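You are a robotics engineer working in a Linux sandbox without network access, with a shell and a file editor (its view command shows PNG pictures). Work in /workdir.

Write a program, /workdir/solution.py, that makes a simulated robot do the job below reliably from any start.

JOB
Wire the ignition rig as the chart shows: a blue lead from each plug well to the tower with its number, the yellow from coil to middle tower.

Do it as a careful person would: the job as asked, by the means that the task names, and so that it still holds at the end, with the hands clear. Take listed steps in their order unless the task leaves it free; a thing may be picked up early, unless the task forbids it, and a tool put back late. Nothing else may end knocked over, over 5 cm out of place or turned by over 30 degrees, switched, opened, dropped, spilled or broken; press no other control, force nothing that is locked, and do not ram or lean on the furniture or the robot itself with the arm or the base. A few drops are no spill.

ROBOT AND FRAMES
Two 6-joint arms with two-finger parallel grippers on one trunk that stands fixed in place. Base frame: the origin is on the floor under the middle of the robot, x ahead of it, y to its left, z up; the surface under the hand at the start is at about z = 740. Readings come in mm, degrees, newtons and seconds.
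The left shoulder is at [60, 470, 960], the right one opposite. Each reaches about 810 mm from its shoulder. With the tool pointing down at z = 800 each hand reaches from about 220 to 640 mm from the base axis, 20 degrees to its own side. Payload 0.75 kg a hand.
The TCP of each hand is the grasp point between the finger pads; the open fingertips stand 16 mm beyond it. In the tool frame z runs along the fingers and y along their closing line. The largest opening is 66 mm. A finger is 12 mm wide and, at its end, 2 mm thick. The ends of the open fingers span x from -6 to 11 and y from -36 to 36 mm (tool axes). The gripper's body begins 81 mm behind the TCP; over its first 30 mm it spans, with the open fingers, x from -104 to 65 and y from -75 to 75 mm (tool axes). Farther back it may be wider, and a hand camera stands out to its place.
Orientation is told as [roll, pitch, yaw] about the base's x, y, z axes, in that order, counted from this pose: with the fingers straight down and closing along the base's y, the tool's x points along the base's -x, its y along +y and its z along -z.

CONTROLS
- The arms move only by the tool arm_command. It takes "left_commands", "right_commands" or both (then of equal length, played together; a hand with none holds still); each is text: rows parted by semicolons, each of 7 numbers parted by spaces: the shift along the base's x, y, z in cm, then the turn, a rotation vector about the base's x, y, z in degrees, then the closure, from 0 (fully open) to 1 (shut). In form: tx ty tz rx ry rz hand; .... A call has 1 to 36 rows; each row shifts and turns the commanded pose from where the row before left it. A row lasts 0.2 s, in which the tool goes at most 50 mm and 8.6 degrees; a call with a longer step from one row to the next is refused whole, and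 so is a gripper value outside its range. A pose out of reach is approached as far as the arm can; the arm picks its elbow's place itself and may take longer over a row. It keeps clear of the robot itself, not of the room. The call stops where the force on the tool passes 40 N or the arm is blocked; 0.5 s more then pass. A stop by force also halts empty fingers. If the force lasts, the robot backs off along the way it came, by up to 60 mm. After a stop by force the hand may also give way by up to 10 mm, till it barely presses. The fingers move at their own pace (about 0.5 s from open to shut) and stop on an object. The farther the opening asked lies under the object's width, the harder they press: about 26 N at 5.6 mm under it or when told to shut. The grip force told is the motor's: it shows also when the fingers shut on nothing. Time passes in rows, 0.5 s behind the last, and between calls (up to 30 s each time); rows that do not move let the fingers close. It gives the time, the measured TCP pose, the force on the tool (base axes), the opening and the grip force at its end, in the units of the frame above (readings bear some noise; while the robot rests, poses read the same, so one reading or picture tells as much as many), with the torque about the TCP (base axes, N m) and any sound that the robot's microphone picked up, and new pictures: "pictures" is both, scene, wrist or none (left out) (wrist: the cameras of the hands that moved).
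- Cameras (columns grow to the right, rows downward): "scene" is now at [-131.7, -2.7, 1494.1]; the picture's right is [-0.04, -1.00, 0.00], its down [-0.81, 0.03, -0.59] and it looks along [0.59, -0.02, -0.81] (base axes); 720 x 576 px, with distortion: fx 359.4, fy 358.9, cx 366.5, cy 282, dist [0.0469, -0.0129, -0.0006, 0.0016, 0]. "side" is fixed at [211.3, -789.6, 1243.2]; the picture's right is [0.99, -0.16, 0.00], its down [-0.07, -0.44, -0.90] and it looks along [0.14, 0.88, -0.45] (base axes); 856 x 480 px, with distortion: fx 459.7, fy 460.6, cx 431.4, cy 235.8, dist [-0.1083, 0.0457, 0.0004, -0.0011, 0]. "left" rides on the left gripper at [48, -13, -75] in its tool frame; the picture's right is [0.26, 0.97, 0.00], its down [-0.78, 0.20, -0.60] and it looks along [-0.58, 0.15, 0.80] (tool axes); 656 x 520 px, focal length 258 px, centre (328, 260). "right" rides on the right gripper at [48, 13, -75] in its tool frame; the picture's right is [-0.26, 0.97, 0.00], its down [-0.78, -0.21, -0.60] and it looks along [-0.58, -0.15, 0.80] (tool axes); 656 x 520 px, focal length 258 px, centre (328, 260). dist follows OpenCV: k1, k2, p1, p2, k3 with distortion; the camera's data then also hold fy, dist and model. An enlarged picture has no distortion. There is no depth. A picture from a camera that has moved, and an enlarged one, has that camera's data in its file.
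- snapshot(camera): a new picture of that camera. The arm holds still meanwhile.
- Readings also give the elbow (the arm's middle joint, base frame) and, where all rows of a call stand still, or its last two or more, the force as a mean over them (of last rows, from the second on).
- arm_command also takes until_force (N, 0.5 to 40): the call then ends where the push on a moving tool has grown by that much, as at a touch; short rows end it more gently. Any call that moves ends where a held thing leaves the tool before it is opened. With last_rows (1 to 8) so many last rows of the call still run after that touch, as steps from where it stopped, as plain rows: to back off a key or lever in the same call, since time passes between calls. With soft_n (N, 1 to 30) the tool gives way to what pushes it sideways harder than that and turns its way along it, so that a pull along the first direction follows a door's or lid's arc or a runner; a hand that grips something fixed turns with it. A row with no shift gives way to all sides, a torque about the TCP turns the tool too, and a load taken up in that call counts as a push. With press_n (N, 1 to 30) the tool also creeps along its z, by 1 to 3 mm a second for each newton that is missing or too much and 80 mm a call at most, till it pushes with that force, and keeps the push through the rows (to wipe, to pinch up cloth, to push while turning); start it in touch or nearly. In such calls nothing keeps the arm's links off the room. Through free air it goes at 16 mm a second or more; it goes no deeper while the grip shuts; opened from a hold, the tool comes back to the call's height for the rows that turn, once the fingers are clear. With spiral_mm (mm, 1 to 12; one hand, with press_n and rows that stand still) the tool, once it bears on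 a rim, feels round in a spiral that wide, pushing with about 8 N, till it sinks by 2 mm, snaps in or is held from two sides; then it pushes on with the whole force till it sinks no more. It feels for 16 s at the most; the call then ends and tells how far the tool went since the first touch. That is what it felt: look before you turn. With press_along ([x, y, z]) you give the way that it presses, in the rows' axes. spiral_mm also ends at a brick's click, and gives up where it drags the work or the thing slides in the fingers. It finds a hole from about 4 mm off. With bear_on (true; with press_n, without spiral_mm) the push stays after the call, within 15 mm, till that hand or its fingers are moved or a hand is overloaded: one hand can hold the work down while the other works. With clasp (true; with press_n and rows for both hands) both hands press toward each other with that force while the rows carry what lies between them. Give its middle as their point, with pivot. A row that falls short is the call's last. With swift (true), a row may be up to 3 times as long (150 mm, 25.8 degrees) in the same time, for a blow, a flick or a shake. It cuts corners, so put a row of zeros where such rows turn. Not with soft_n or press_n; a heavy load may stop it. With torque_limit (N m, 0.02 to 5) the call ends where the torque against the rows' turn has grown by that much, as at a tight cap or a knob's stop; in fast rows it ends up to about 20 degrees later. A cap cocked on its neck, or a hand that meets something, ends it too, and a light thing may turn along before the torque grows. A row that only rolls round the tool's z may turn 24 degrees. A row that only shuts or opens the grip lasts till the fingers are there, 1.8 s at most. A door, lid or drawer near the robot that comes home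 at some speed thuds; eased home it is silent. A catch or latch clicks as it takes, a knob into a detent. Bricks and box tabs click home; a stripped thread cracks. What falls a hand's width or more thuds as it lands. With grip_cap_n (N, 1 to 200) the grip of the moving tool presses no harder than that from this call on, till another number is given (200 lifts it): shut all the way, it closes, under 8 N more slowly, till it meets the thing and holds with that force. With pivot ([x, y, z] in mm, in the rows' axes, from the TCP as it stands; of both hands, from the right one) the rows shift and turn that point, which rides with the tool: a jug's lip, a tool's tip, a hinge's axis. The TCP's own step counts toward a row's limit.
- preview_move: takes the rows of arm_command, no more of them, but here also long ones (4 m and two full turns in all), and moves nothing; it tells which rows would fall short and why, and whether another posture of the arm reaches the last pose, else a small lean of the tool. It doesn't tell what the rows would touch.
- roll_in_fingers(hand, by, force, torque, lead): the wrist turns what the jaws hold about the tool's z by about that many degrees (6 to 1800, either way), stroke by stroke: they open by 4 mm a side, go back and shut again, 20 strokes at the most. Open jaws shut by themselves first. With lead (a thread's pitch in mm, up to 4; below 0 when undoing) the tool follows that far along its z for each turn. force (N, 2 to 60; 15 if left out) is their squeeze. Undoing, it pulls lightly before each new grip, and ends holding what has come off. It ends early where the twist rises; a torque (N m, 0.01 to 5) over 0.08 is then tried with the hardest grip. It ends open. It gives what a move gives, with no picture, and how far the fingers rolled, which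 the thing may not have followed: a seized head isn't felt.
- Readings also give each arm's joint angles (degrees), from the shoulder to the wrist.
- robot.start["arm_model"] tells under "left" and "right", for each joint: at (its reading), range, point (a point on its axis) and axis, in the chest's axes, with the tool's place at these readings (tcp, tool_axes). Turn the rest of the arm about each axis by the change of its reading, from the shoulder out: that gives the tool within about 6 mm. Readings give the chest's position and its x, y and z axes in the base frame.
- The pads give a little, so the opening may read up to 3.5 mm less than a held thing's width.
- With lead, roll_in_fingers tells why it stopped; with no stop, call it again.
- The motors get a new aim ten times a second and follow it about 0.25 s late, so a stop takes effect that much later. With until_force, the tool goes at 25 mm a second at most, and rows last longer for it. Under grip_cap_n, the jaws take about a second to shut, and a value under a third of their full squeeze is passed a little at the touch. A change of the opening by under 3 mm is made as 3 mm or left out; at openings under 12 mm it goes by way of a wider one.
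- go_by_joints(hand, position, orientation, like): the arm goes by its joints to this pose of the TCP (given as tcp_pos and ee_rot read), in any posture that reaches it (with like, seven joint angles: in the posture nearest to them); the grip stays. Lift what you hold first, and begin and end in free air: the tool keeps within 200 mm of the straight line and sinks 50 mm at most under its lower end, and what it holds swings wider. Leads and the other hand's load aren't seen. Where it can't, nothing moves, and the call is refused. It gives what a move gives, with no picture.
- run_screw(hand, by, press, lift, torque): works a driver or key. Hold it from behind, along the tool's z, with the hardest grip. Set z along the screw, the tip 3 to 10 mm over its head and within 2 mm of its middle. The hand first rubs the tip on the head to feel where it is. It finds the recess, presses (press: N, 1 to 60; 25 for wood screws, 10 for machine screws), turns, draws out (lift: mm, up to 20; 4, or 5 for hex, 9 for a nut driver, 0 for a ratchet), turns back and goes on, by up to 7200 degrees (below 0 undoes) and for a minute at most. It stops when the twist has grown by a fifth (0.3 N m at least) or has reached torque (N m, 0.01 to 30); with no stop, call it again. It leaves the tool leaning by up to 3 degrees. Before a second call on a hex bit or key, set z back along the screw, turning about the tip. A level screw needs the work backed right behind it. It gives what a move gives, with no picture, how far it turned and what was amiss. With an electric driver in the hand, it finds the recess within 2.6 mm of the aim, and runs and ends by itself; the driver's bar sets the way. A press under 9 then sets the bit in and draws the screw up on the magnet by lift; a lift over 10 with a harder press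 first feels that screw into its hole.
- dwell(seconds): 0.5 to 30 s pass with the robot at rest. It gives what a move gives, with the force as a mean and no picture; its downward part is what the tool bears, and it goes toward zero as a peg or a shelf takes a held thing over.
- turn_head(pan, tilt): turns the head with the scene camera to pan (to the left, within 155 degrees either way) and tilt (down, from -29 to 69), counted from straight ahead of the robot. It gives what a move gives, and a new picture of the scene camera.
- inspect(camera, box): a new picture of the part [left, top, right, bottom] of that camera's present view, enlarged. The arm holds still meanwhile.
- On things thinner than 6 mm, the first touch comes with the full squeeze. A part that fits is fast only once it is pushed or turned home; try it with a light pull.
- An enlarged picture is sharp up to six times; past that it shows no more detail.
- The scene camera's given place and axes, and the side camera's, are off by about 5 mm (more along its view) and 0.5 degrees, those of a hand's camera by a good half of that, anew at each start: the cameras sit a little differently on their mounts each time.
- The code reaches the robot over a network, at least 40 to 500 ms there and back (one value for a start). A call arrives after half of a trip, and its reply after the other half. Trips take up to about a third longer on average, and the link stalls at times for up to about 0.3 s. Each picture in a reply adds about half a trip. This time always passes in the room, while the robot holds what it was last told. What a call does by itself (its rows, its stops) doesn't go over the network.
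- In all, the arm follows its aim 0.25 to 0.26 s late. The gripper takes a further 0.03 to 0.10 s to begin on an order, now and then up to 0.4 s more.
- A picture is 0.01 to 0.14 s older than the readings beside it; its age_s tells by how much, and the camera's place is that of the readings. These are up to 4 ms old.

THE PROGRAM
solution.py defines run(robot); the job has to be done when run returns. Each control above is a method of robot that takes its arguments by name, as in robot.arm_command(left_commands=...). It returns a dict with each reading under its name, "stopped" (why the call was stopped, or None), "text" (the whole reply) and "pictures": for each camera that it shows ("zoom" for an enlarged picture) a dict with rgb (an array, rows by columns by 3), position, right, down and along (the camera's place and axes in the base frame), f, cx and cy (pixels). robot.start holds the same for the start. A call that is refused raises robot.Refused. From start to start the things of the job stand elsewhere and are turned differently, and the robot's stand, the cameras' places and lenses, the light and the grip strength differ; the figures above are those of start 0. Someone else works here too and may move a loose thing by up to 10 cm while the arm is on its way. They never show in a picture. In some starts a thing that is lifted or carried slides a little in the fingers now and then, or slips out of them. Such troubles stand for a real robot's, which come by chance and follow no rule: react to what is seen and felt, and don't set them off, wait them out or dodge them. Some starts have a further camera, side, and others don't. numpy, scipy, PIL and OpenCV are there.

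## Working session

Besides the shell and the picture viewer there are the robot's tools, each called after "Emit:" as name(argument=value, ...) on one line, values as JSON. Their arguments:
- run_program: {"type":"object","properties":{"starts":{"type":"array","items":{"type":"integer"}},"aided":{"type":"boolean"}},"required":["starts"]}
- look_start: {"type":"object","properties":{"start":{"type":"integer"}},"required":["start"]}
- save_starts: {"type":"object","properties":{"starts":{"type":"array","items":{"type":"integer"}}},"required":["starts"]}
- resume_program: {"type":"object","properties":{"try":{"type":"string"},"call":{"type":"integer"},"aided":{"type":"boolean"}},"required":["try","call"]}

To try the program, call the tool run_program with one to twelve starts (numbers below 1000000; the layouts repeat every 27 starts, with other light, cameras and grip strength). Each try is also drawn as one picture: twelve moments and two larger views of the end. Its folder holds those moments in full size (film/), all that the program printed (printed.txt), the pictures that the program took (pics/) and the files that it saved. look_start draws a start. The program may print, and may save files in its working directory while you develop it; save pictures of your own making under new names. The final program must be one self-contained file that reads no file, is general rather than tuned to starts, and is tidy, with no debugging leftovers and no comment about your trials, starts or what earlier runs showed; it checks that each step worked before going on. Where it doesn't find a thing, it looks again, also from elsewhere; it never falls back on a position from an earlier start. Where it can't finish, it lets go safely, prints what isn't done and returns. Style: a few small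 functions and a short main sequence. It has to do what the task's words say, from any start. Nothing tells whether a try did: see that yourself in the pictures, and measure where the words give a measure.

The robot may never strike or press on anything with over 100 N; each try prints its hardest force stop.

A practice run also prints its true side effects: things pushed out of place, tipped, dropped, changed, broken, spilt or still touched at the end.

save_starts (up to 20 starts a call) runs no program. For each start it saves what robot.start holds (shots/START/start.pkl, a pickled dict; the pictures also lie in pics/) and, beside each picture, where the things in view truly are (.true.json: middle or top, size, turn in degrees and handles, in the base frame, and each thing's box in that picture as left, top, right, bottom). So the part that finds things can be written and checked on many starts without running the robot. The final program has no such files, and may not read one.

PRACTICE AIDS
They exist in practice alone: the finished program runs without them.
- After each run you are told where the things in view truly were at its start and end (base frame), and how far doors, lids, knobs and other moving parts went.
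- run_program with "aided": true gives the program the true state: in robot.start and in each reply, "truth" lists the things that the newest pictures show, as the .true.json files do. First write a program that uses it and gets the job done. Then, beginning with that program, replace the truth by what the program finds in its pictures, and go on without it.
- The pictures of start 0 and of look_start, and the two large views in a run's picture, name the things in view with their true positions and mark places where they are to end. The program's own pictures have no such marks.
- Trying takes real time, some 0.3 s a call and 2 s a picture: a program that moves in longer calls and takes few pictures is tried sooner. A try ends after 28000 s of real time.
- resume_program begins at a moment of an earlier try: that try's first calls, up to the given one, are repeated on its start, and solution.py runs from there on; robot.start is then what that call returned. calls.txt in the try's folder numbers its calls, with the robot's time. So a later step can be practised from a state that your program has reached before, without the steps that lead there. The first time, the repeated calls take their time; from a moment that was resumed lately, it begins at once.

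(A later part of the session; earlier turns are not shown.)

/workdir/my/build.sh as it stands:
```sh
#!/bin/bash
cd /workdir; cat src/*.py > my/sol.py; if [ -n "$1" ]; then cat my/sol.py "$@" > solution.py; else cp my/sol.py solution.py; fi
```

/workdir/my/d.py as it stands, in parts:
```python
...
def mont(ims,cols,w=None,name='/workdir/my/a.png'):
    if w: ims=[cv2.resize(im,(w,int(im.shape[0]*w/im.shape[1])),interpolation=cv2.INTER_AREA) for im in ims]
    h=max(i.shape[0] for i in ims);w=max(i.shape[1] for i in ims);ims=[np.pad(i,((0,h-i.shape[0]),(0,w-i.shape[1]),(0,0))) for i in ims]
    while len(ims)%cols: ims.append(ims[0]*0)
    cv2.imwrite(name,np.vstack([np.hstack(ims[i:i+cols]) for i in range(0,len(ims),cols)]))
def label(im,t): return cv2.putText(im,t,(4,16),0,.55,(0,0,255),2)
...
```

View /workdir/my/a.png

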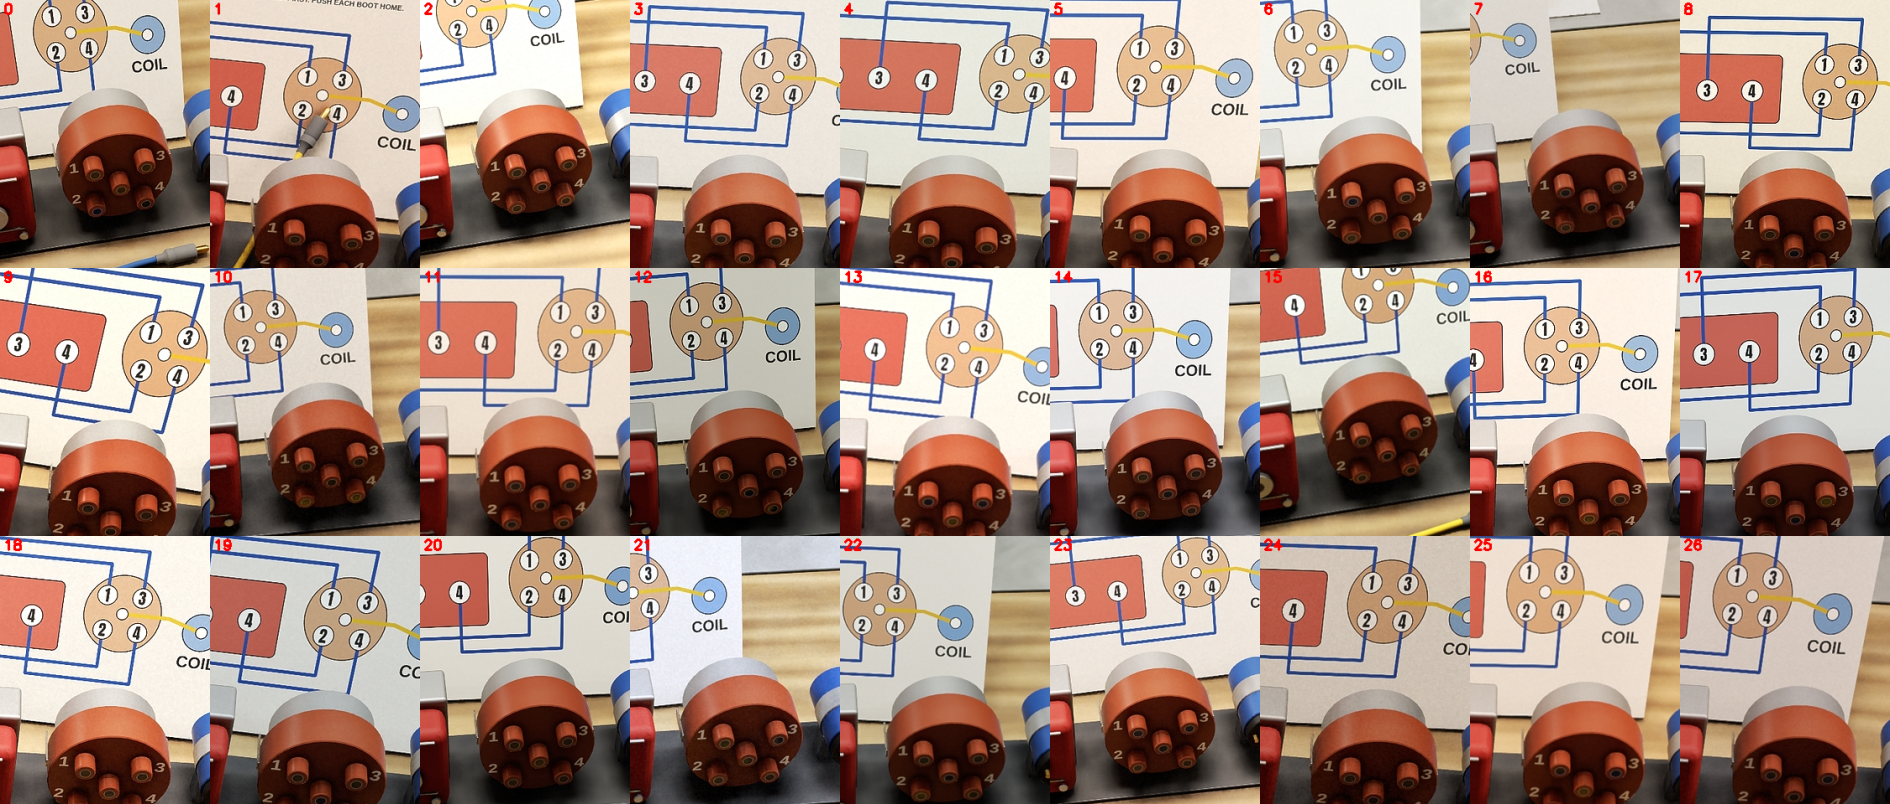

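```bash
cd /workdir && my/final.sh && md5sum solution.py && cp solution.py my/final_059.py
```

```text
lines 1464 max 120 trailing []
unused []
unused attrs set()
undefined set()
longest [(20, 'push_home'), (21, 'find_boots'), (21, 'outline'), (22, 'glide'), (27, 'wire_yellow')]
1183:                print(f"Setback: {trouble}.")
1464:    print("Not plugged: " + ", ".join(missing) if missing else "All five leads are plugged in.")
34b2464e051056ab320d154d5affebf6  solution.py
```

Emit:
run_program(starts=[8113,8115,8116,8117,8118,8119,8120,8122,8123,8124,8125,8126])

```text
start 8113: the program ran to its end; ended at 899 s after 743 calls; force stops 1, the hardest at 40 N; side effects: none; picture: runs/059_start8113/film.png
truly, at the start (base frame, mm): ignition lead middle [223.0, 80.0, 745.0]; plug boot middle [222.0, 335.0, 749.0], turned -176.0 degrees; tower boot middle [224.0, -170.0, 748.0], turned 0.0 degrees; ignition lead middle [282.0, 16.0, 745.0]; plug boot middle [280.0, 271.0, 749.0], turned -176.0 degrees; tower boot middle [284.0, -233.0, 748.0], turned 0.0 degrees; ignition lead middle [460.0, 84.0, 745.0]; plug boot middle [460.0, 339.0, 749.0], turned -176.0 degrees; tower boot middle [460.0, -165.0, 748.0], turned -1.0 degrees; ignition lead middle [389.0, -2.0, 745.0]; plug boot middle [371.0, 252.0, 749.0], turned -172.0 degrees; tower boot middle [408.0, -251.0, 748.0], turned 4.0 degrees; coil lead middle [431.0, 21.0, 745.0]; tower boot middle [443.0, 190.0, 748.0], turned -4.0 degrees; tower boot middle [419.0, -148.0, 748.0], turned 176.0 degrees; flange nut middle [385.0, 430.0, 746.0], turned -90.0 degrees
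truly, at the end (base frame, mm): ignition lead middle [358.0, 13.0, 808.0]; plug boot middle [486.0, 130.0, 802.0], turned -90.0 degrees; tower boot middle [480.0, -101.0, 844.0], turned -96.0 degrees; ignition lead middle [378.0, 109.0, 802.0]; plug boot middle [486.0, 270.0, 802.0], turned -88.0 degrees; tower boot middle [480.0, -48.0, 844.0], turned -95.0 degrees; ignition lead middle [362.0, 76.0, 776.0]; plug boot middle [486.0, 200.0, 802.0], turned 89.0 degrees; tower boot middle [480.0, -49.0, 792.0], turned 92.0 degrees; ignition lead middle [352.0, -19.0, 774.0]; plug boot middle [486.0, 60.0, 802.0], turned 69.0 degrees; tower boot middle [480.0, -101.0, 792.0], turned -147.0 degrees; coil lead middle [389.0, -134.0, 799.0]; tower boot middle [480.0, -75.0, 818.0], turned 82.0 degrees; tower boot middle [480.0, -195.0, 801.0], turned -97.0 degrees; flange nut middle [385.0, 430.0, 746.0], turned -90.0 degrees
Setback: a boot sits badly in the fingers.
Setback: a boot sits badly in the fingers.
All five leads are plugged in.

start 8115: the program ran to its end; ended at 900 s after 653 calls; force stops 0; side effects: none; picture: runs/059_start8115/film.png
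truly, at the start (base frame, mm): ignition lead middle [261.0, 44.0, 745.0]; plug boot middle [297.0, 296.0, 749.0], turned 177.0 degrees; tower boot middle [224.0, -203.0, 748.0], turned 176.0 degrees; ignition lead middle [286.0, 31.0, 751.0]; plug boot middle [241.0, 281.0, 750.0], turned -161.0 degrees; tower boot middle [302.0, -218.0, 748.0], turned -1.0 degrees; ignition lead middle [311.0, -113.0, 745.0]; plug boot middle [311.0, 142.0, 749.0], turned -177.0 degrees; tower boot middle [309.0, -363.0, 748.0], turned 2.0 degrees; ignition lead middle [359.0, -48.0, 745.0]; plug boot middle [356.0, 207.0, 749.0], turned -175.0 degrees; tower boot middle [363.0, -298.0, 748.0], turned 0.0 degrees; coil lead middle [430.0, -109.0, 745.0]; tower boot middle [406.0, 59.0, 748.0], turned 9.0 degrees; tower boot middle [455.0, -277.0, 748.0], turned -172.0 degrees; flange nut middle [385.0, 330.0, 746.0], turned -90.0 degrees
truly, at the end (base frame, mm): ignition lead middle [358.0, -84.0, 808.0]; plug boot middle [486.0, 30.0, 802.0], turned 98.0 degrees; tower boot middle [480.0, -201.0, 844.0], turned -92.0 degrees; ignition lead middle [376.0, 8.0, 803.0]; plug boot middle [486.0, 170.0, 802.0], turned -89.0 degrees; tower boot middle [480.0, -148.0, 844.0], turned -92.0 degrees; ignition lead middle [352.0, -119.0, 773.0]; plug boot middle [486.0, -40.0, 802.0], turned -88.0 degrees; tower boot middle [480.0, -201.0, 792.0], turned -92.0 degrees; ignition lead middle [362.0, -23.0, 775.0]; plug boot middle [486.0, 100.0, 802.0], turned 89.0 degrees; tower boot middle [480.0, -149.0, 792.0], turned 93.0 degrees; coil lead middle [390.0, -235.0, 804.0]; tower boot middle [480.0, -295.0, 802.0], turned 93.0 degrees; tower boot middle [480.0, -175.0, 818.0], turned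 -91.0 degrees; large tappet middle [260.0, 435.0, 754.0], turned -90.0 degrees
Setback: a boot sits badly in the fingers.
All five leads are plugged in.

start 8116: the program ran to its end; ended at 719 s after 602 calls; force stops 0; side effects: none; picture: runs/059_start8116/film.png
truly, at the start (base frame, mm): ignition lead middle [239.0, -13.0, 745.0]; plug boot middle [230.0, 242.0, 749.0], turned -174.0 degrees; tower boot middle [247.0, -262.0, 748.0], turned 1.0 degrees; ignition lead middle [292.0, 29.0, 745.0]; plug boot middle [283.0, 284.0, 749.0], turned -174.0 degrees; tower boot middle [302.0, -220.0, 748.0], turned 1.0 degrees; ignition lead middle [325.0, -62.0, 745.0]; plug boot middle [339.0, 192.0, 749.0], turned -179.0 degrees; tower boot middle [312.0, -312.0, 748.0], turned -4.0 degrees; ignition lead middle [407.0, 14.0, 745.0]; plug boot middle [457.0, 265.0, 749.0], turned 171.0 degrees; tower boot middle [359.0, -230.0, 748.0], turned -12.0 degrees; coil lead middle [431.0, -71.0, 745.0]; tower boot middle [442.0, 98.0, 748.0], turned -4.0 degrees; tower boot middle [429.0, -241.0, 748.0], turned -179.0 degrees; flange nut middle [385.0, 380.0, 746.0], turned -90.0 degrees
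truly, at the end (base frame, mm): ignition lead middle [358.0, -35.0, 808.0]; plug boot middle [486.0, 80.0, 802.0], turned -91.0 degrees; tower boot middle [480.0, -151.0, 844.0], turned -93.0 degrees; ignition lead middle [378.0, 60.0, 802.0]; plug boot middle [486.0, 220.0, 802.0], turned 88.0 degrees; tower boot middle [480.0, -98.0, 844.0], turned 145.0 degrees; ignition lead middle [353.0, -69.0, 775.0]; plug boot middle [486.0, 10.0, 802.0], turned 90.0 degrees; tower boot middle [480.0, -151.0, 792.0], turned 90.0 degrees; ignition lead middle [362.0, 28.0, 776.0]; plug boot middle [486.0, 150.0, 802.0], turned 90.0 degrees; tower boot middle [480.0, -99.0, 792.0], turned -99.0 degrees; coil lead middle [390.0, -185.0, 803.0]; tower boot middle [480.0, -245.0, 802.0], turned 90.0 degrees; tower boot middle [480.0, -125.0, 818.0], turned -96.0 degrees; flange nut middle [385.0, 430.0, 746.0], turned -90.0 degrees
All five leads are plugged in.

start 8117: the program ran to its end; ended at 718 s after 600 calls; force stops 0; side effects: none; picture: runs/059_start8117/film.png
truly, at the start (base frame, mm): ignition lead middle [242.0, -54.0, 745.0]; plug boot middle [227.0, 200.0, 749.0], turned -172.0 degrees; tower boot middle [253.0, -304.0, 748.0], turned 4.0 degrees; ignition lead middle [299.0, 90.0, 745.0]; plug boot middle [328.0, 343.0, 749.0], turned 177.0 degrees; tower boot middle [260.0, -157.0, 748.0], turned -9.0 degrees; ignition lead middle [279.0, 18.0, 747.0]; plug boot middle [231.0, 268.0, 749.0], turned 12.0 degrees; tower boot middle [316.0, -229.0, 748.0], turned -172.0 degrees; ignition lead middle [411.0, -37.0, 745.0]; plug boot middle [380.0, 216.0, 749.0], turned -169.0 degrees; tower boot middle [445.0, -284.0, 748.0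], turned 7.0 degrees; coil lead middle [390.0, -90.0, 745.0]; tower boot middle [378.0, 79.0, 748.0], turned -175.0 degrees; tower boot middle [401.0, -259.0, 748.0], turned 2.0 degrees; flange nut middle [385.0, 380.0, 746.0], turned -90.0 degrees
truly, at the end (base frame, mm): ignition lead middle [358.0, -35.0, 808.0]; plug boot middle [486.0, 80.0, 802.0], turned -89.0 degrees; tower boot middle [480.0, -151.0, 844.0], turned -92.0 degrees; ignition lead middle [378.0, 60.0, 801.0]; plug boot middle [486.0, 220.0, 802.0], turned -89.0 degrees; tower boot middle [480.0, -99.0, 844.0], turned -95.0 degrees; ignition lead middle [352.0, -69.0, 773.0]; plug boot middle [486.0, 10.0, 802.0], turned -88.0 degrees; tower boot middle [480.0, -151.0, 792.0], turned -91.0 degrees; ignition lead middle [362.0, 26.0, 775.0]; plug boot middle [486.0, 150.0, 802.0], turned -82.0 degrees; tower boot middle [480.0, -99.0, 792.0], turned 92.0 degrees; coil lead middle [390.0, -185.0, 804.0]; tower boot middle [480.0, -245.0, 802.0], turned 92.0 degrees; tower boot middle [480.0, -125.0, 818.0], turned 93.0 degrees; flange nut middle [385.0, 430.0, 746.0], turned -90.0 degrees
All five leads are plugged in.

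start 8118: the program ran to its end; ended at 1126 s after 836 calls; force stops 0; side effects: ign lead0 a on the floor; ign lead0 b on the floor; ign lead1 b on the floor; picture: runs/059_start8118/film.png
truly, at the start (base frame, mm): ignition lead middle [248.0, 34.0, 745.0]; plug boot middle [245.0, 289.0, 749.0], turned -176.0 degrees; tower boot middle [251.0, -216.0, 748.0], turned 0.0 degrees; ignition lead middle [281.0, -49.0, 745.0]; plug boot middle [284.0, 206.0, 749.0], turned -177.0 degrees; tower boot middle [278.0, -299.0, 748.0], turned -1.0 degrees; ignition lead middle [332.0, 31.0, 745.0]; plug boot middle [323.0, 286.0, 749.0], turned -174.0 degrees; tower boot middle [341.0, -218.0, 748.0], turned 1.0 degrees; ignition lead middle [438.0, -35.0, 745.0]; plug boot middle [464.0, 219.0, 749.0], turned 176.0 degrees; tower boot middle [413.0, -283.0, 748.0], turned -5.0 degrees; coil lead middle [430.0, -18.0, 748.0]; tower boot middle [419.0, 151.0, 748.0], turned 3.0 degrees; tower boot middle [445.0, -187.0, 749.0], turned -159.0 degrees; flange nut middle [385.0, 380.0, 746.0], turned -90.0 degrees
truly, at the end (base frame, mm): ignition lead middle [241.0, 339.0, 5.0]; plug boot middle [231.0, 89.0, 10.0], turned 7.0 degrees; tower boot middle [328.0, 567.0, 9.0], turned 150.0 degrees; ignition lead middle [264.0, 121.0, 15.0]; plug boot middle [210.0, -113.0, 61.0], turned 168.0 degrees; tower boot middle [209.0, 353.0, 12.0], turned 28.0 degrees; ignition lead middle [353.0, -69.0, 773.0]; plug boot middle [486.0, 10.0, 802.0], turned 39.0 degrees; tower boot middle [480.0, -151.0, 792.0], turned -104.0 degrees; ignition lead middle [362.0, 28.0, 776.0]; plug boot middle [486.0, 150.0, 802.0], turned 90.0 degrees; tower boot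 middle [480.0, -99.0, 792.0], turned 94.0 degrees; coil lead middle [389.0, -184.0, 805.0]; tower boot middle [480.0, -245.0, 802.0], turned 90.0 degrees; tower boot middle [480.0, -125.0, 818.0], turned 90.0 degrees; flange nut middle [385.0, 430.0, 746.0], turned -90.0 degrees
Setback: no blue lead can be taken.
Setback: no blue lead can be taken.
Setback: no blue lead can be taken.
Setback: no blue lead can be taken.
Setback: no blue lead can be taken.
Setback: no blue lead can be taken.
Setback: no blue lead can be taken.
Setback: no blue lead can be taken.
Setback: no blue lead can be taken.
Setback: no blue lead can be taken.
Setback: no blue lead can be taken.
Setback: no blue lead can be taken.
Setback: no blue lead can be taken.
Setback: no blue lead can be taken.
Setback: no blue lead can be taken.
Setback: no blue lead can be taken.
Setback: no blue lead can be taken.
Setback: no blue lead can be taken.
Setback: no blue lead can be taken.
Setback: no blue lead can be taken.
Setback: no blue lead can be taken.
Setback: no blue lead can be taken.
Setback: no blue lead can be taken.
Setback: no blue lead can be taken.
Setback: no blue lead can be taken.
Setback: no blue lead can be taken.
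Not plugged: well 1, well 3, tower 1, tower 3

start 8119: the program ran to its end; ended at 754 s after 650 calls; force stops 0; side effects: none; picture: runs/059_start8119/film.png
truly, at the start (base frame, mm): ignition lead middle [235.0, -20.0, 745.0]; plug boot middle [247.0, 235.0, 749.0], turned -179.0 degrees; tower boot middle [222.0, -269.0, 748.0], turned -4.0 degrees; ignition lead middle [285.0, -9.0, 745.0]; plug boot middle [297.0, 246.0, 749.0], turned -179.0 degrees; tower boot middle [274.0, -258.0, 748.0], turned -3.0 degrees; ignition lead middle [330.0, -22.0, 745.0]; plug boot middle [334.0, 233.0, 749.0], turned -177.0 degrees; tower boot middle [325.0, -271.0, 748.0], turned -2.0 degrees; ignition lead middle [401.0, -59.0, 745.0]; plug boot middle [373.0, 194.0, 749.0], turned -170.0 degrees; tower boot middle [429.0, -307.0, 748.0], turned 6.0 degrees; coil lead middle [463.0, -41.0, 745.0]; tower boot middle [462.0, 129.0, 748.0], turned 1.0 degrees; tower boot middle [465.0, -210.0, 748.0], turned -180.0 degrees; flange nut middle [385.0, 380.0, 746.0], turned -90.0 degrees
truly, at the end (base frame, mm): ignition lead middle [358.0, -35.0, 808.0]; plug boot middle [486.0, 80.0, 802.0], turned -92.0 degrees; tower boot middle [480.0, -151.0, 844.0], turned -92.0 degrees; ignition lead middle [378.0, 60.0, 802.0]; plug boot middle [486.0, 220.0, 802.0], turned -85.0 degrees; tower boot middle [480.0, -98.0, 844.0], turned -177.0 degrees; ignition lead middle [352.0, -69.0, 773.0]; plug boot middle [486.0, 10.0, 802.0], turned -79.0 degrees; tower boot middle [480.0, -151.0, 792.0], turned -109.0 degrees; ignition lead middle [362.0, 27.0, 775.0]; plug boot middle [486.0, 150.0, 802.0], turned -89.0 degrees; tower boot middle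 [480.0, -99.0, 792.0], turned 98.0 degrees; coil lead middle [390.0, -185.0, 804.0]; tower boot middle [480.0, -245.0, 803.0], turned 97.0 degrees; tower boot middle [480.0, -125.0, 818.0], turned -92.0 degrees; flange nut middle [385.0, 430.0, 746.0], turned -90.0 degrees
All five leads are plugged in.

start 8120: the program ran to its end; ended at 733 s after 599 calls; force stops 0; side effects: none; picture: runs/059_start8120/film.png
truly, at the start (base frame, mm): ignition lead middle [234.0, 66.0, 745.0]; plug boot middle [224.0, 320.0, 749.0], turned -174.0 degrees; tower boot middle [244.0, -184.0, 748.0], turned 2.0 degrees; ignition lead middle [291.0, 14.0, 745.0]; plug boot middle [286.0, 269.0, 749.0], turned -175.0 degrees; tower boot middle [296.0, -236.0, 748.0], turned 0.0 degrees; ignition lead middle [456.0, 16.0, 745.0]; plug boot middle [442.0, 271.0, 749.0], turned -173.0 degrees; tower boot middle [468.0, -233.0, 748.0], turned 2.0 degrees; ignition lead middle [369.0, -31.0, 745.0]; plug boot middle [379.0, 224.0, 749.0], turned -179.0 degrees; tower boot middle [358.0, -280.0, 748.0], turned -3.0 degrees; coil lead middle [423.0, -14.0, 745.0]; tower boot middle [431.0, 155.0, 748.0], turned -3.0 degrees; tower boot middle [415.0, -184.0, 748.0], turned 177.0 degrees; flange nut middle [385.0, 380.0, 746.0], turned -90.0 degrees
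truly, at the end (base frame, mm): ignition lead middle [358.0, -36.0, 807.0]; plug boot middle [486.0, 80.0, 802.0], turned -90.0 degrees; tower boot middle [480.0, -151.0, 844.0], turned -93.0 degrees; ignition lead middle [378.0, 60.0, 802.0]; plug boot middle [486.0, 220.0, 802.0], turned 87.0 degrees; tower boot middle [480.0, -98.0, 844.0], turned -155.0 degrees; ignition lead middle [362.0, 27.0, 776.0]; plug boot middle [486.0, 150.0, 802.0], turned 90.0 degrees; tower boot middle [480.0, -99.0, 792.0], turned 93.0 degrees; ignition lead middle [352.0, -69.0, 775.0]; plug boot middle [486.0, 10.0, 802.0], turned -84.0 degrees; tower boot middle [480.0, -151.0, 792.0], turned 85.0 degrees; coil lead middle [390.0, -185.0, 804.0]; tower boot middle [480.0, -245.0, 803.0], turned 96.0 degrees; tower boot middle [480.0, -125.0, 818.0], turned -100.0 degrees; large tappet middle [260.0, 485.0, 754.0], turned -90.0 degrees
All five leads are plugged in.

start 8122: the program ran to its end; ended at 763 s after 617 calls; force stops 0; side effects: none; picture: runs/059_start8122/film.png
truly, at the start (base frame, mm): ignition lead middle [242.0, -24.0, 745.0]; plug boot middle [232.0, 230.0, 749.0], turned -174.0 degrees; tower boot middle [252.0, -274.0, 748.0], turned 2.0 degrees; ignition lead middle [294.0, 34.0, 745.0]; plug boot middle [292.0, 289.0, 749.0], turned -176.0 degrees; tower boot middle [295.0, -216.0, 748.0], turned 0.0 degrees; ignition lead middle [336.0, -22.0, 745.0]; plug boot middle [331.0, 233.0, 749.0], turned -175.0 degrees; tower boot middle [340.0, -271.0, 748.0], turned 0.0 degrees; ignition lead middle [415.0, -23.0, 745.0]; plug boot middle [409.0, 232.0, 749.0], turned -175.0 degrees; tower boot middle [421.0, -272.0,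 748.0], turned 1.0 degrees; coil lead middle [448.0, -25.0, 745.0]; tower boot middle [454.0, 145.0, 748.0], turned -2.0 degrees; tower boot middle [443.0, -194.0, 748.0], turned 178.0 degrees; flange nut middle [385.0, 380.0, 746.0], turned -90.0 degrees
truly, at the end (base frame, mm): ignition lead middle [358.0, -36.0, 807.0]; plug boot middle [486.0, 80.0, 802.0], turned -87.0 degrees; tower boot middle [480.0, -151.0, 844.0], turned -93.0 degrees; ignition lead middle [378.0, 59.0, 801.0]; plug boot middle [486.0, 220.0, 802.0], turned 85.0 degrees; tower boot middle [480.0, -99.0, 844.0], turned -128.0 degrees; ignition lead middle [352.0, -68.0, 774.0]; plug boot middle [486.0, 10.0, 802.0], turned 144.0 degrees; tower boot middle [480.0, -151.0, 792.0], turned -93.0 degrees; ignition lead middle [362.0, 27.0, 775.0]; plug boot middle [486.0, 150.0, 802.0], turned 90.0 degrees; tower boot middle [480.0, -99.0, 792.0], turned 94.0 degrees; coil lead middle [390.0, -185.0, 804.0]; tower boot middle [480.0, -245.0, 802.0], turned 92.0 degrees; tower boot middle [480.0, -125.0, 818.0], turned 100.0 degrees; flange nut middle [385.0, 430.0, 746.0], turned -90.0 degrees
All five leads are plugged in.

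start 8123: the program ran to its end; ended at 869 s after 628 calls; force stops 0; side effects: none; picture: runs/059_start8123/film.png
truly, at the start (base frame, mm): ignition lead middle [253.0, -38.0, 745.0]; plug boot middle [249.0, 217.0, 749.0], turned -175.0 degrees; tower boot middle [257.0, -288.0, 748.0], turned 0.0 degrees; ignition lead middle [291.0, -5.0, 745.0]; plug boot middle [291.0, 250.0, 749.0], turned -176.0 degrees; tower boot middle [291.0, -254.0, 748.0], turned -1.0 degrees; ignition lead middle [330.0, -34.0, 745.0]; plug boot middle [332.0, 221.0, 749.0], turned -177.0 degrees; tower boot middle [327.0, -284.0, 748.0], turned -1.0 degrees; ignition lead middle [396.0, -60.0, 745.0]; plug boot middle [385.0, 195.0, 749.0], turned -176.0 degrees; tower boot middle [409.0, -309.0, 748.0], turned 5.0 degrees; coil lead middle [435.0, 38.0, 745.0]; tower boot middle [451.0, 206.0, 748.0], turned -6.0 degrees; tower boot middle [430.0, -132.0, 748.0], turned -180.0 degrees
truly, at the end (base frame, mm): ignition lead middle [358.0, -36.0, 807.0]; plug boot middle [486.0, 80.0, 802.0], turned -89.0 degrees; tower boot middle [480.0, -151.0, 844.0], turned -94.0 degrees; ignition lead middle [378.0, 59.0, 801.0]; plug boot middle [486.0, 220.0, 802.0], turned -84.0 degrees; tower boot middle [480.0, -98.0, 844.0], turned -104.0 degrees; ignition lead middle [352.0, -72.0, 773.0]; plug boot middle [486.0, 10.0, 802.0], turned -84.0 degrees; tower boot middle [480.0, -151.0, 792.0], turned 166.0 degrees; ignition lead middle [362.0, 27.0, 775.0]; plug boot middle [486.0, 150.0, 802.0], turned 53.0 degrees; tower boot middle [480.0, -99.0, 792.0], turned -106.0 degrees; coil lead middle [389.0, -184.0, 803.0]; tower boot middle [480.0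, -125.0, 818.0], turned -90.0 degrees; tower boot middle [480.0, -245.0, 802.0], turned -90.0 degrees; flange nut middle [385.0, 430.0, 746.0], turned -90.0 degrees
Setback: a boot sits badly in the fingers.
All five leads are plugged in.

start 8124: the program ran to its end; ended at 747 s after 637 calls; force stops 0; side effects: none; picture: runs/059_start8124/film.png
truly, at the start (base frame, mm): ignition lead middle [249.0, -12.0, 745.0]; plug boot middle [244.0, 243.0, 749.0], turned -175.0 degrees; tower boot middle [254.0, -261.0, 748.0], turned 1.0 degrees; ignition lead middle [289.0, -59.0, 745.0]; plug boot middle [281.0, 196.0, 749.0], turned -174.0 degrees; tower boot middle [297.0, -308.0, 748.0], turned 1.0 degrees; ignition lead middle [327.0, 28.0, 745.0]; plug boot middle [316.0, 283.0, 749.0], turned -174.0 degrees; tower boot middle [338.0, -221.0, 748.0], turned 2.0 degrees; ignition lead middle [398.0, -62.0, 745.0]; plug boot middle [367.0, 192.0, 749.0], turned -169.0 degrees; tower boot middle [428.0, -309.0, 748.0], turned 6.0 degrees; coil lead middle [456.0, 22.0, 745.0]; tower boot middle [459.0, 192.0, 748.0], turned -1.0 degrees; tower boot middle [453.0, -147.0, 748.0], turned 179.0 degrees; flange nut middle [385.0, 380.0, 746.0], turned -90.0 degrees
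truly, at the end (base frame, mm): ignition lead middle [358.0, -35.0, 808.0]; plug boot middle [486.0, 80.0, 802.0], turned -89.0 degrees; tower boot middle [480.0, -151.0, 844.0], turned -91.0 degrees; ignition lead middle [378.0, 59.0, 802.0]; plug boot middle [486.0, 220.0, 802.0], turned 89.0 degrees; tower boot middle [480.0, -99.0, 844.0], turned 107.0 degrees; ignition lead middle [352.0, -69.0, 773.0]; plug boot middle [486.0, 10.0, 802.0], turned 82.0 degrees; tower boot middle [480.0, -151.0, 792.0], turned -142.0 degrees; ignition lead middle [362.0, 27.0, 775.0]; plug boot middle [486.0, 150.0, 802.0], turned -86.0 degrees; tower boot middle [480.0, -99.0, 792.0], turned -107.0 degrees; coil lead middle [390.0, -185.0, 803.0]; tower boot middle [480.0, -245.0, 802.0], turned 91.0 degrees; tower boot middle [480.0, -125.0, 818.0], turned -107.0 degrees; flange nut middle [385.0, 430.0, 746.0], turned -90.0 degrees
All five leads are plugged in.

start 8125: the program ran to its end; ended at 763 s after 633 calls; force stops 0; side effects: none; picture: runs/059_start8125/film.png
truly, at the start (base frame, mm): ignition lead middle [232.0, -7.0, 745.0]; plug boot middle [224.0, 248.0, 749.0], turned -174.0 degrees; tower boot middle [241.0, -257.0, 748.0], turned 1.0 degrees; ignition lead middle [283.0, 1.0, 745.0]; plug boot middle [277.0, 256.0, 749.0], turned -175.0 degrees; tower boot middle [289.0, -249.0, 748.0], turned 1.0 degrees; ignition lead middle [326.0, -29.0, 745.0]; plug boot middle [315.0, 226.0, 749.0], turned -174.0 degrees; tower boot middle [336.0, -278.0, 748.0], turned 2.0 degrees; ignition lead middle [412.0, -17.0, 745.0]; plug boot middle [440.0, 236.0, 749.0], turned 175.0 degrees; tower boot middle [383.0, -265.0, 748.0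], turned -7.0 degrees; coil lead middle [424.0, -111.0, 748.0]; tower boot middle [406.0, 57.0, 749.0], turned 6.0 degrees; tower boot middle [425.0, -281.0, 748.0], turned 180.0 degrees; flange nut middle [385.0, 380.0, 746.0], turned -90.0 degrees
truly, at the end (base frame, mm): ignition lead middle [358.0, -36.0, 808.0]; plug boot middle [486.0, 80.0, 802.0], turned -91.0 degrees; tower boot middle [480.0, -151.0, 844.0], turned -91.0 degrees; ignition lead middle [378.0, 59.0, 801.0]; plug boot middle [486.0, 220.0, 802.0], turned -86.0 degrees; tower boot middle [480.0, -99.0, 844.0], turned -99.0 degrees; ignition lead middle [352.0, -68.0, 773.0]; plug boot middle [486.0, 10.0, 802.0], turned 36.0 degrees; tower boot middle [480.0, -151.0, 792.0], turned -95.0 degrees; ignition lead middle [362.0, 28.0, 775.0]; plug boot middle [486.0, 150.0, 802.0], turned 89.0 degrees; tower boot middle [480.0, -99.0, 792.0], turned -112.0 degrees; coil lead middle [390.0, -185.0, 803.0]; tower boot middle [480.0, -245.0, 802.0], turned 90.0 degrees; tower boot middle [480.0, -125.0, 818.0], turned -92.0 degrees; flange nut middle [385.0, 430.0, 746.0], turned -90.0 degrees
All five leads are plugged in.

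start 8126: the program ran to its end; ended at 764 s after 627 calls; force stops 0; side effects: none; picture: runs/059_start8126/film.png
truly, at the start (base frame, mm): ignition lead middle [244.0, 44.0, 745.0]; plug boot middle [230.0, 299.0, 749.0], turned -173.0 degrees; tower boot middle [258.0, -205.0, 748.0], turned 3.0 degrees; ignition lead middle [347.0, 70.0, 745.0]; plug boot middle [338.0, 325.0, 749.0], turned -174.0 degrees; tower boot middle [355.0, -179.0, 748.0], turned 1.0 degrees; ignition lead middle [314.0, -55.0, 745.0]; plug boot middle [312.0, 200.0, 749.0], turned -176.0 degrees; tower boot middle [315.0, -305.0, 748.0], turned 0.0 degrees; ignition lead middle [399.0, -24.0, 745.0]; plug boot middle [397.0, 231.0, 749.0], turned -176.0 degrees; tower boot middle [401.0, -273.0, 748.0], turned 0.0 degrees; coil lead middle [459.0, 14.0, 745.0]; tower boot middle [450.0, 183.0, 748.0], turned 3.0 degrees; tower boot middle [468.0, -155.0, 748.0], turned -177.0 degrees; flange nut middle [385.0, 380.0, 746.0], turned -90.0 degrees
truly, at the end (base frame, mm): ignition lead middle [358.0, -35.0, 808.0]; plug boot middle [486.0, 80.0, 802.0], turned -90.0 degrees; tower boot middle [480.0, -151.0, 844.0], turned -93.0 degrees; ignition lead middle [352.0, -69.0, 773.0]; plug boot middle [486.0, 10.0, 802.0], turned 68.0 degrees; tower boot middle [480.0, -151.0, 792.0], turned 130.0 degrees; ignition lead middle [379.0, 59.0, 802.0]; plug boot middle [486.0, 220.0, 802.0], turned -57.0 degrees; tower boot middle [480.0, -99.0, 844.0], turned -113.0 degrees; ignition lead middle [362.0, 26.0, 775.0]; plug boot middle [486.0, 150.0, 802.0], turned -86.0 degrees; tower boot middle [480.0, -99.0, 792.0], turned -93.0 degrees; coil lead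 middle [389.0, -184.0, 803.0]; tower boot middle [480.0, -125.0, 818.0], turned -90.0 degrees; tower boot middle [480.0, -245.0, 802.0], turned -90.0 degrees; large tappet middle [260.0, 485.0, 754.0], turned -90.0 degrees
Setback: a boot sits badly in the fingers.
All five leads are plugged in.
```

View /workdir/runs/059_start8118/film.png

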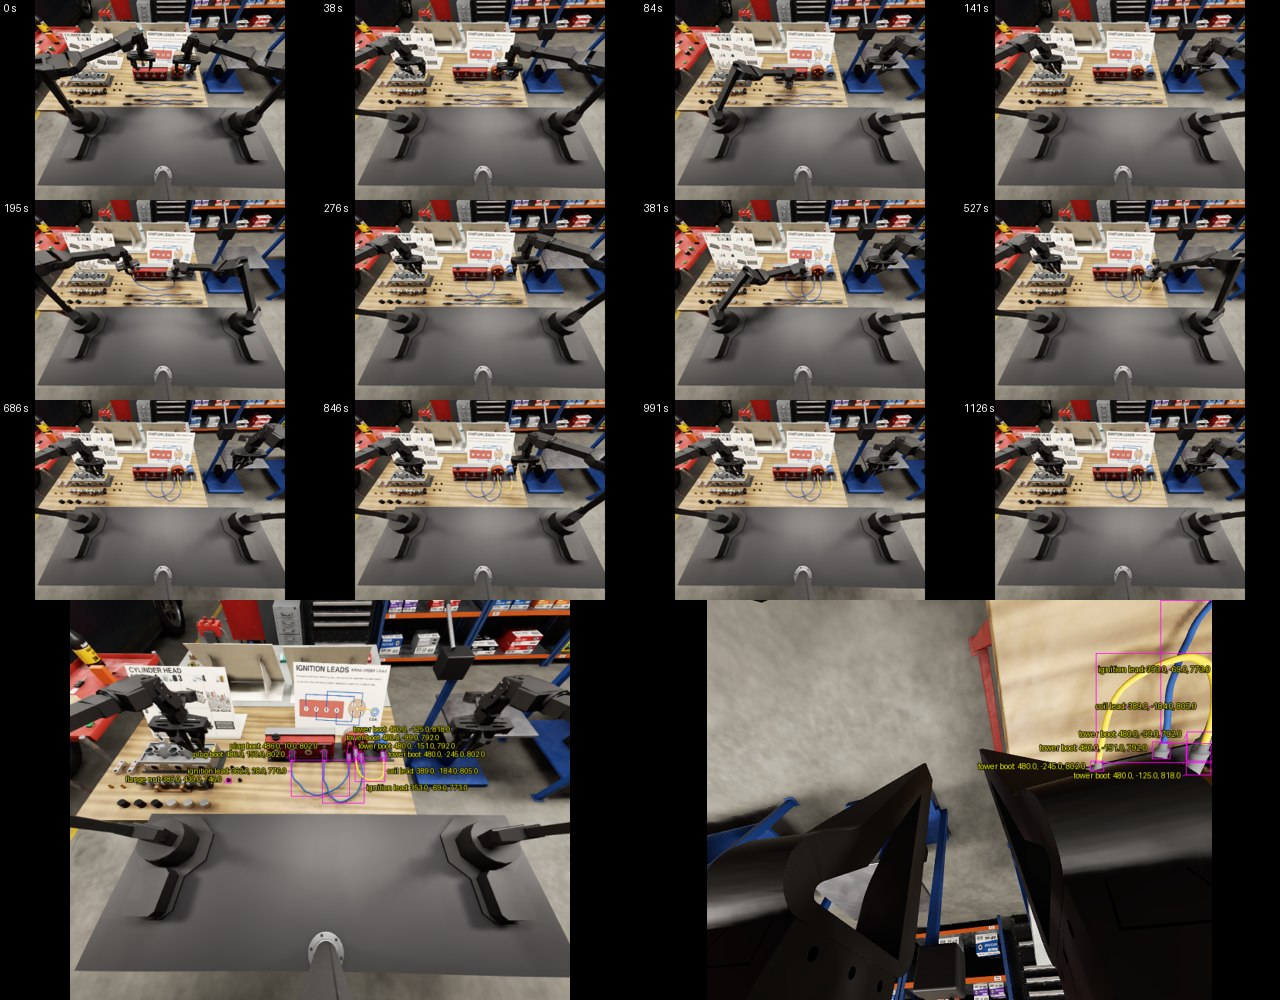

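```bash
cd /workdir && ls runs/059_start8118/film; grep -v arm_command runs/059_start8118/calls.txt | grep -v preview | head -70 | awk '{printf "%s@%s:%s ", $1,$2,substr($4,1,4)}'; ls runs/059_start8118/pics/*.png | head -70 | xargs -n1 basename | tr '\n' ' '
```

```text
00_0s.png
01_38s.png
02_84s.png
03_141s.png
04_195s.png
05_276s.png
06_381s.png
07_527s.png
08_686s.png
09_846s.png
10_991s.png
11_1126s.png
2@2.3:snap 3@2.7:insp 7@8.2:insp 9@10.4:snap 11@13.9:snap 13@18.3:snap 15@21.9:snap 17@25.4:snap 24@39.7:insp 26@41.9:snap 28@45.4:snap 30@49.7:snap 32@53.4:snap 34@56.8:snap 38@67.7:insp 39@70.6:insp 43@80.6:insp 54@94.0:insp 77@120.8:insp 78@123.8:insp 81@128.9:insp 82@131.9:insp 84@136.5:snap 89@148.3:insp 102@163.8:insp 121@187.0:insp 148@227.3:insp 172@268.2:insp 173@268.6:insp 174@268.9:insp 175@271.9:insp 177@276.6:snap 182@288.1:insp 193@301.4:insp 213@326.2:insp 238@363.9:insp 258@398.3:insp 259@398.7:insp 260@399.1:insp 261@401.8:insp 267@410.5:insp 295@449.5:insp 303@456.9:insp 323@488.6:insp 324@489.0:insp 325@489.4:insp 326@492.3:insp 330@501.1:insp 348@522.8:insp 369@555.2:insp 370@555.6:insp 371@556.0:insp 372@557.4:insp 374@560.3:snap 377@564.9:snap 387@577.1:insp 388@577.5:insp 389@577.8:insp 390@579.2:insp 392@582.1:snap 395@586.7:snap 405@599.0:insp 406@599.4:insp 407@599.7:insp 408@601.2:insp 410@604.1:snap 413@608.7:snap 423@621.0:insp 424@621.3:insp 425@621.7:insp 000_left.png 000_right.png 000_scene.png 000_side.png 002_scene.png 003_zoom.png 008_zoom.png 010_left.png 013_left.png 015_left.png 018_left.png 020_left.png 029_zoom.png 031_right.png 034_right.png 036_right.png 039_right.png 041_right.png 046_zoom.png 047_zoom.png 053_zoom.png 066_zoom.png 093_zoom.png 094_zoom.png 098_zoom.png 099_zoom.png 102_right.png 109_zoom.png 123_zoom.png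 145_zoom.png 175_zoom.png 202_zoom.png 203_zoom.png 204_zoom.png 205_zoom.png 208_right.png 213_zoom.png 225_zoom.png 247_zoom.png 274_zoom.png 295_zoom.png 296_zoom.png 297_zoom.png 298_zoom.png 305_zoom.png 335_zoom.png 343_zoom.png 364_zoom.png 365_zoom.png 366_zoom.png 367_zoom.png 372_zoom.png 390_zoom.png 413_zoom.png 414_zoom.png 415_zoom.png 416_zoom.png 418_right.png 421_left.png 431_zoom.png 432_zoom.png 433_zoom.png 434_zoom.png 436_right.png 440_left.png 450_zoom.png 451_zoom.png 452_zoom.png 453_zoom.png 455_right.png 
```

```bash
cd /workdir && python3 - <<'EOF'
import sys;sys.path.insert(0,'my')
from d import *
R='runs/059_start8118/pics/'
mont([label(cv2.imread(R+n+'_zoom.png'),n) for n in ('046','098','204','297','305','366')],3,w=630)
EOF
```

```text
(no output)
```

View /workdir/my/a.png

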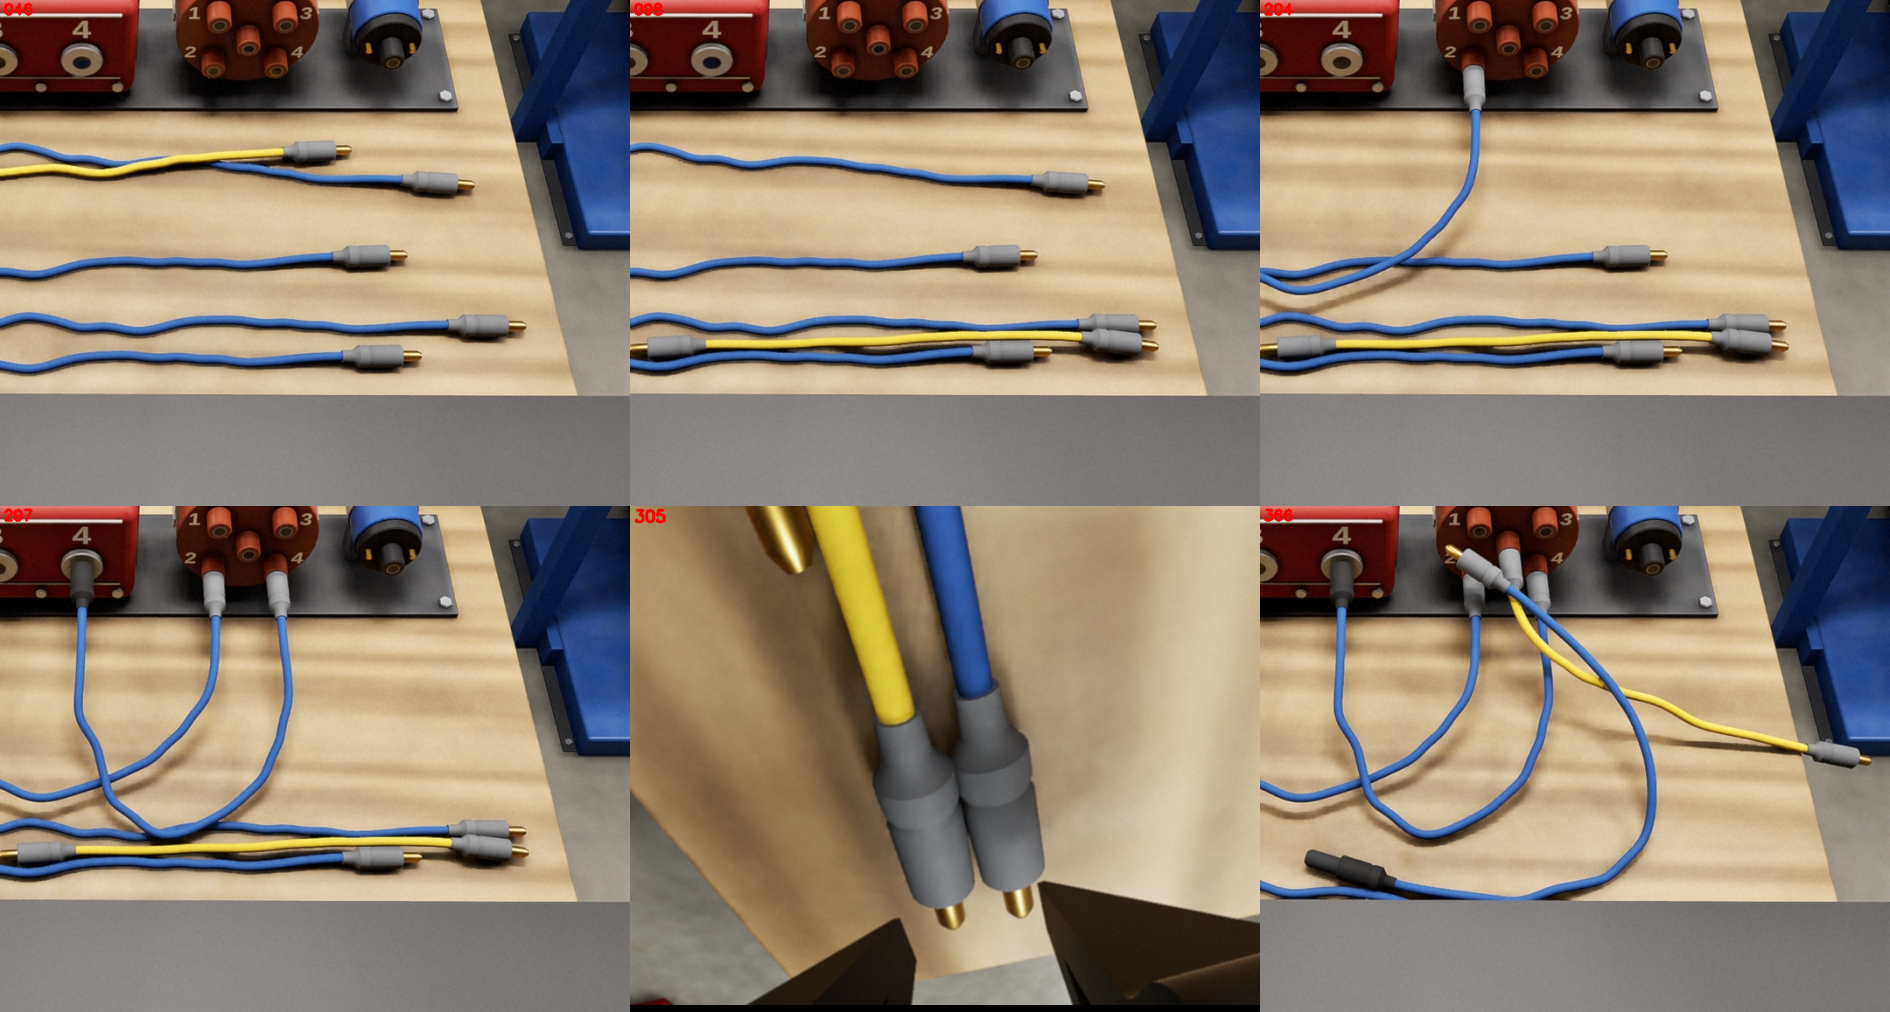

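```bash
cd /workdir && python3 - <<'EOF'
import sys;sys.path.insert(0,'my')
from d import *
R='runs/059_start8118/pics/'
mont([label(cv2.imread(R+n+'_zoom.png'),n) for n in ('335','343','372','367')],4,w=470)
EOF
sed -n '261,300p' runs/059_start8118/calls.txt | awk '{printf "%s@%s:%s ", $1,$2,substr($4,1,4)}'
```

```text
261@401.8:insp 262@404.6:prev 263@404.8:prev 264@407.9:arm_ 265@409.4:arm_ 266@410.3:arm_ 267@410.5:insp 268@411.4:prev 269@412.3:arm_ 270@413.2:arm_ 271@414.1:arm_ 272@415.0:arm_ 273@415.9:arm_ 274@417.1:arm_ 275@418.0:arm_ 276@418.9:arm_ 277@419.8:arm_ 278@420.7:arm_ 279@422.2:arm_ 280@426.1:arm_ 281@429.6:arm_ 282@433.2:arm_ 283@434.9:arm_ 284@436.6:arm_ 285@437.9:arm_ 286@440.2:arm_ 287@442.6:arm_ 288@443.8:arm_ 289@444.7:arm_ 290@445.6:arm_ 291@446.5:arm_ 292@447.4:arm_ 293@448.4:arm_ 294@449.3:arm_ 295@449.5:insp 296@451.3:arm_ 297@452.2:arm_ 298@453.1:arm_ 299@454.0:arm_ 300@454.9:arm_ 
```

View /workdir/my/a.png

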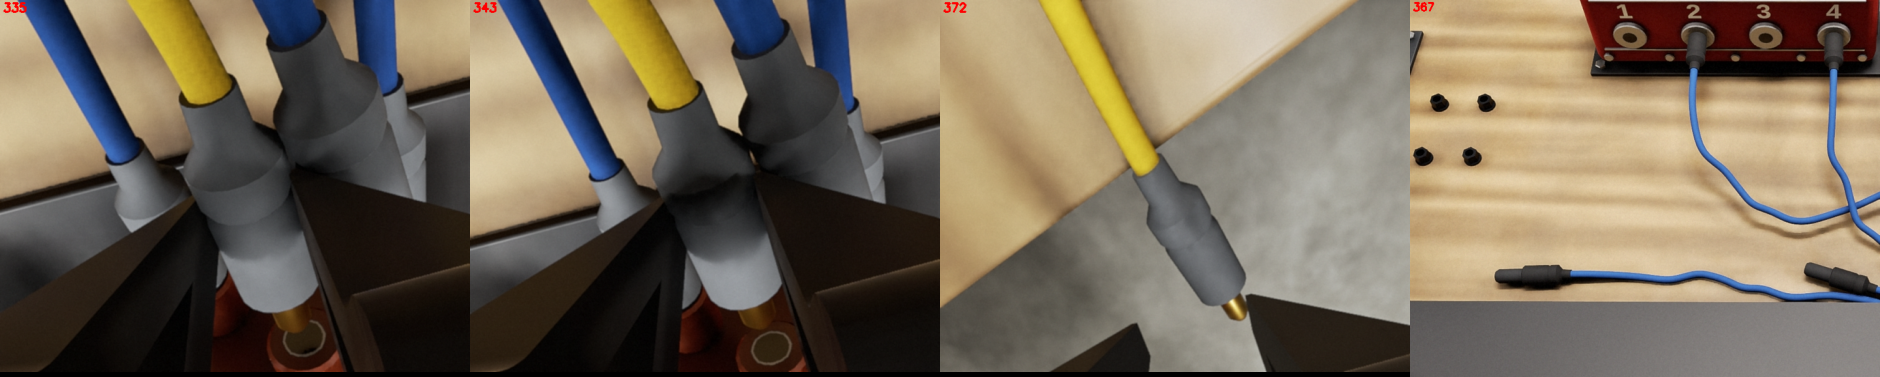

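```bash
cd /workdir && my/build.sh my/dbg.py
```

```text
(no output)
```

Emit:
run_program(starts=[8118])

```text
start 8118: the program ran to its end; ended at 867 s after 648 calls; force stops 0; side effects: none; picture: runs/060_start8118/film.png
truly, at the start (base frame, mm): ignition lead middle [248.0, 34.0, 745.0]; plug boot middle [245.0, 289.0, 749.0], turned -176.0 degrees; tower boot middle [251.0, -216.0, 748.0], turned 0.0 degrees; ignition lead middle [281.0, -49.0, 745.0]; plug boot middle [284.0, 206.0, 749.0], turned -177.0 degrees; tower boot middle [278.0, -299.0, 748.0], turned -1.0 degrees; ignition lead middle [332.0, 31.0, 745.0]; plug boot middle [323.0, 286.0, 749.0], turned -174.0 degrees; tower boot middle [341.0, -218.0, 748.0], turned 1.0 degrees; ignition lead middle [438.0, -35.0, 745.0]; plug boot middle [464.0, 219.0, 749.0], turned 176.0 degrees; tower boot middle [413.0, -283.0, 748.0], turned -5.0 degrees; coil lead middle [430.0, -18.0, 748.0]; tower boot middle [419.0, 151.0, 748.0], turned 3.0 degrees; tower boot middle [445.0, -187.0, 749.0], turned -159.0 degrees; flange nut middle [385.0, 380.0, 746.0], turned -90.0 degrees
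truly, at the end (base frame, mm): ignition lead middle [358.0, -35.0, 808.0]; plug boot middle [486.0, 80.0, 802.0], turned -91.0 degrees; tower boot middle [480.0, -151.0, 844.0], turned -92.0 degrees; ignition lead middle [378.0, 60.0, 802.0]; plug boot middle [486.0, 220.0, 802.0], turned 86.0 degrees; tower boot middle [480.0, -98.0, 844.0], turned 110.0 degrees; ignition lead middle [352.0, -68.0, 774.0]; plug boot middle [486.0, 10.0, 802.0], turned 85.0 degrees; tower boot middle [480.0, -151.0, 792.0], turned -93.0 degrees; ignition lead middle [362.0, 27.0, 776.0]; plug boot middle [486.0, 150.0, 802.0], turned 90.0 degrees; tower boot middle [480.0, -99.0, 792.0], turned 108.0 degrees; coil lead middle [390.0, -185.0, 803.0]; tower boot middle [480.0, -245.0, 802.0], turned 90.0 degrees; tower boot middle [480.0, -125.0, 818.0], turned 96.0 degrees; flange nut middle [385.0, 430.0, 746.0], turned -90.0 degrees
All five leads are plugged in.
```

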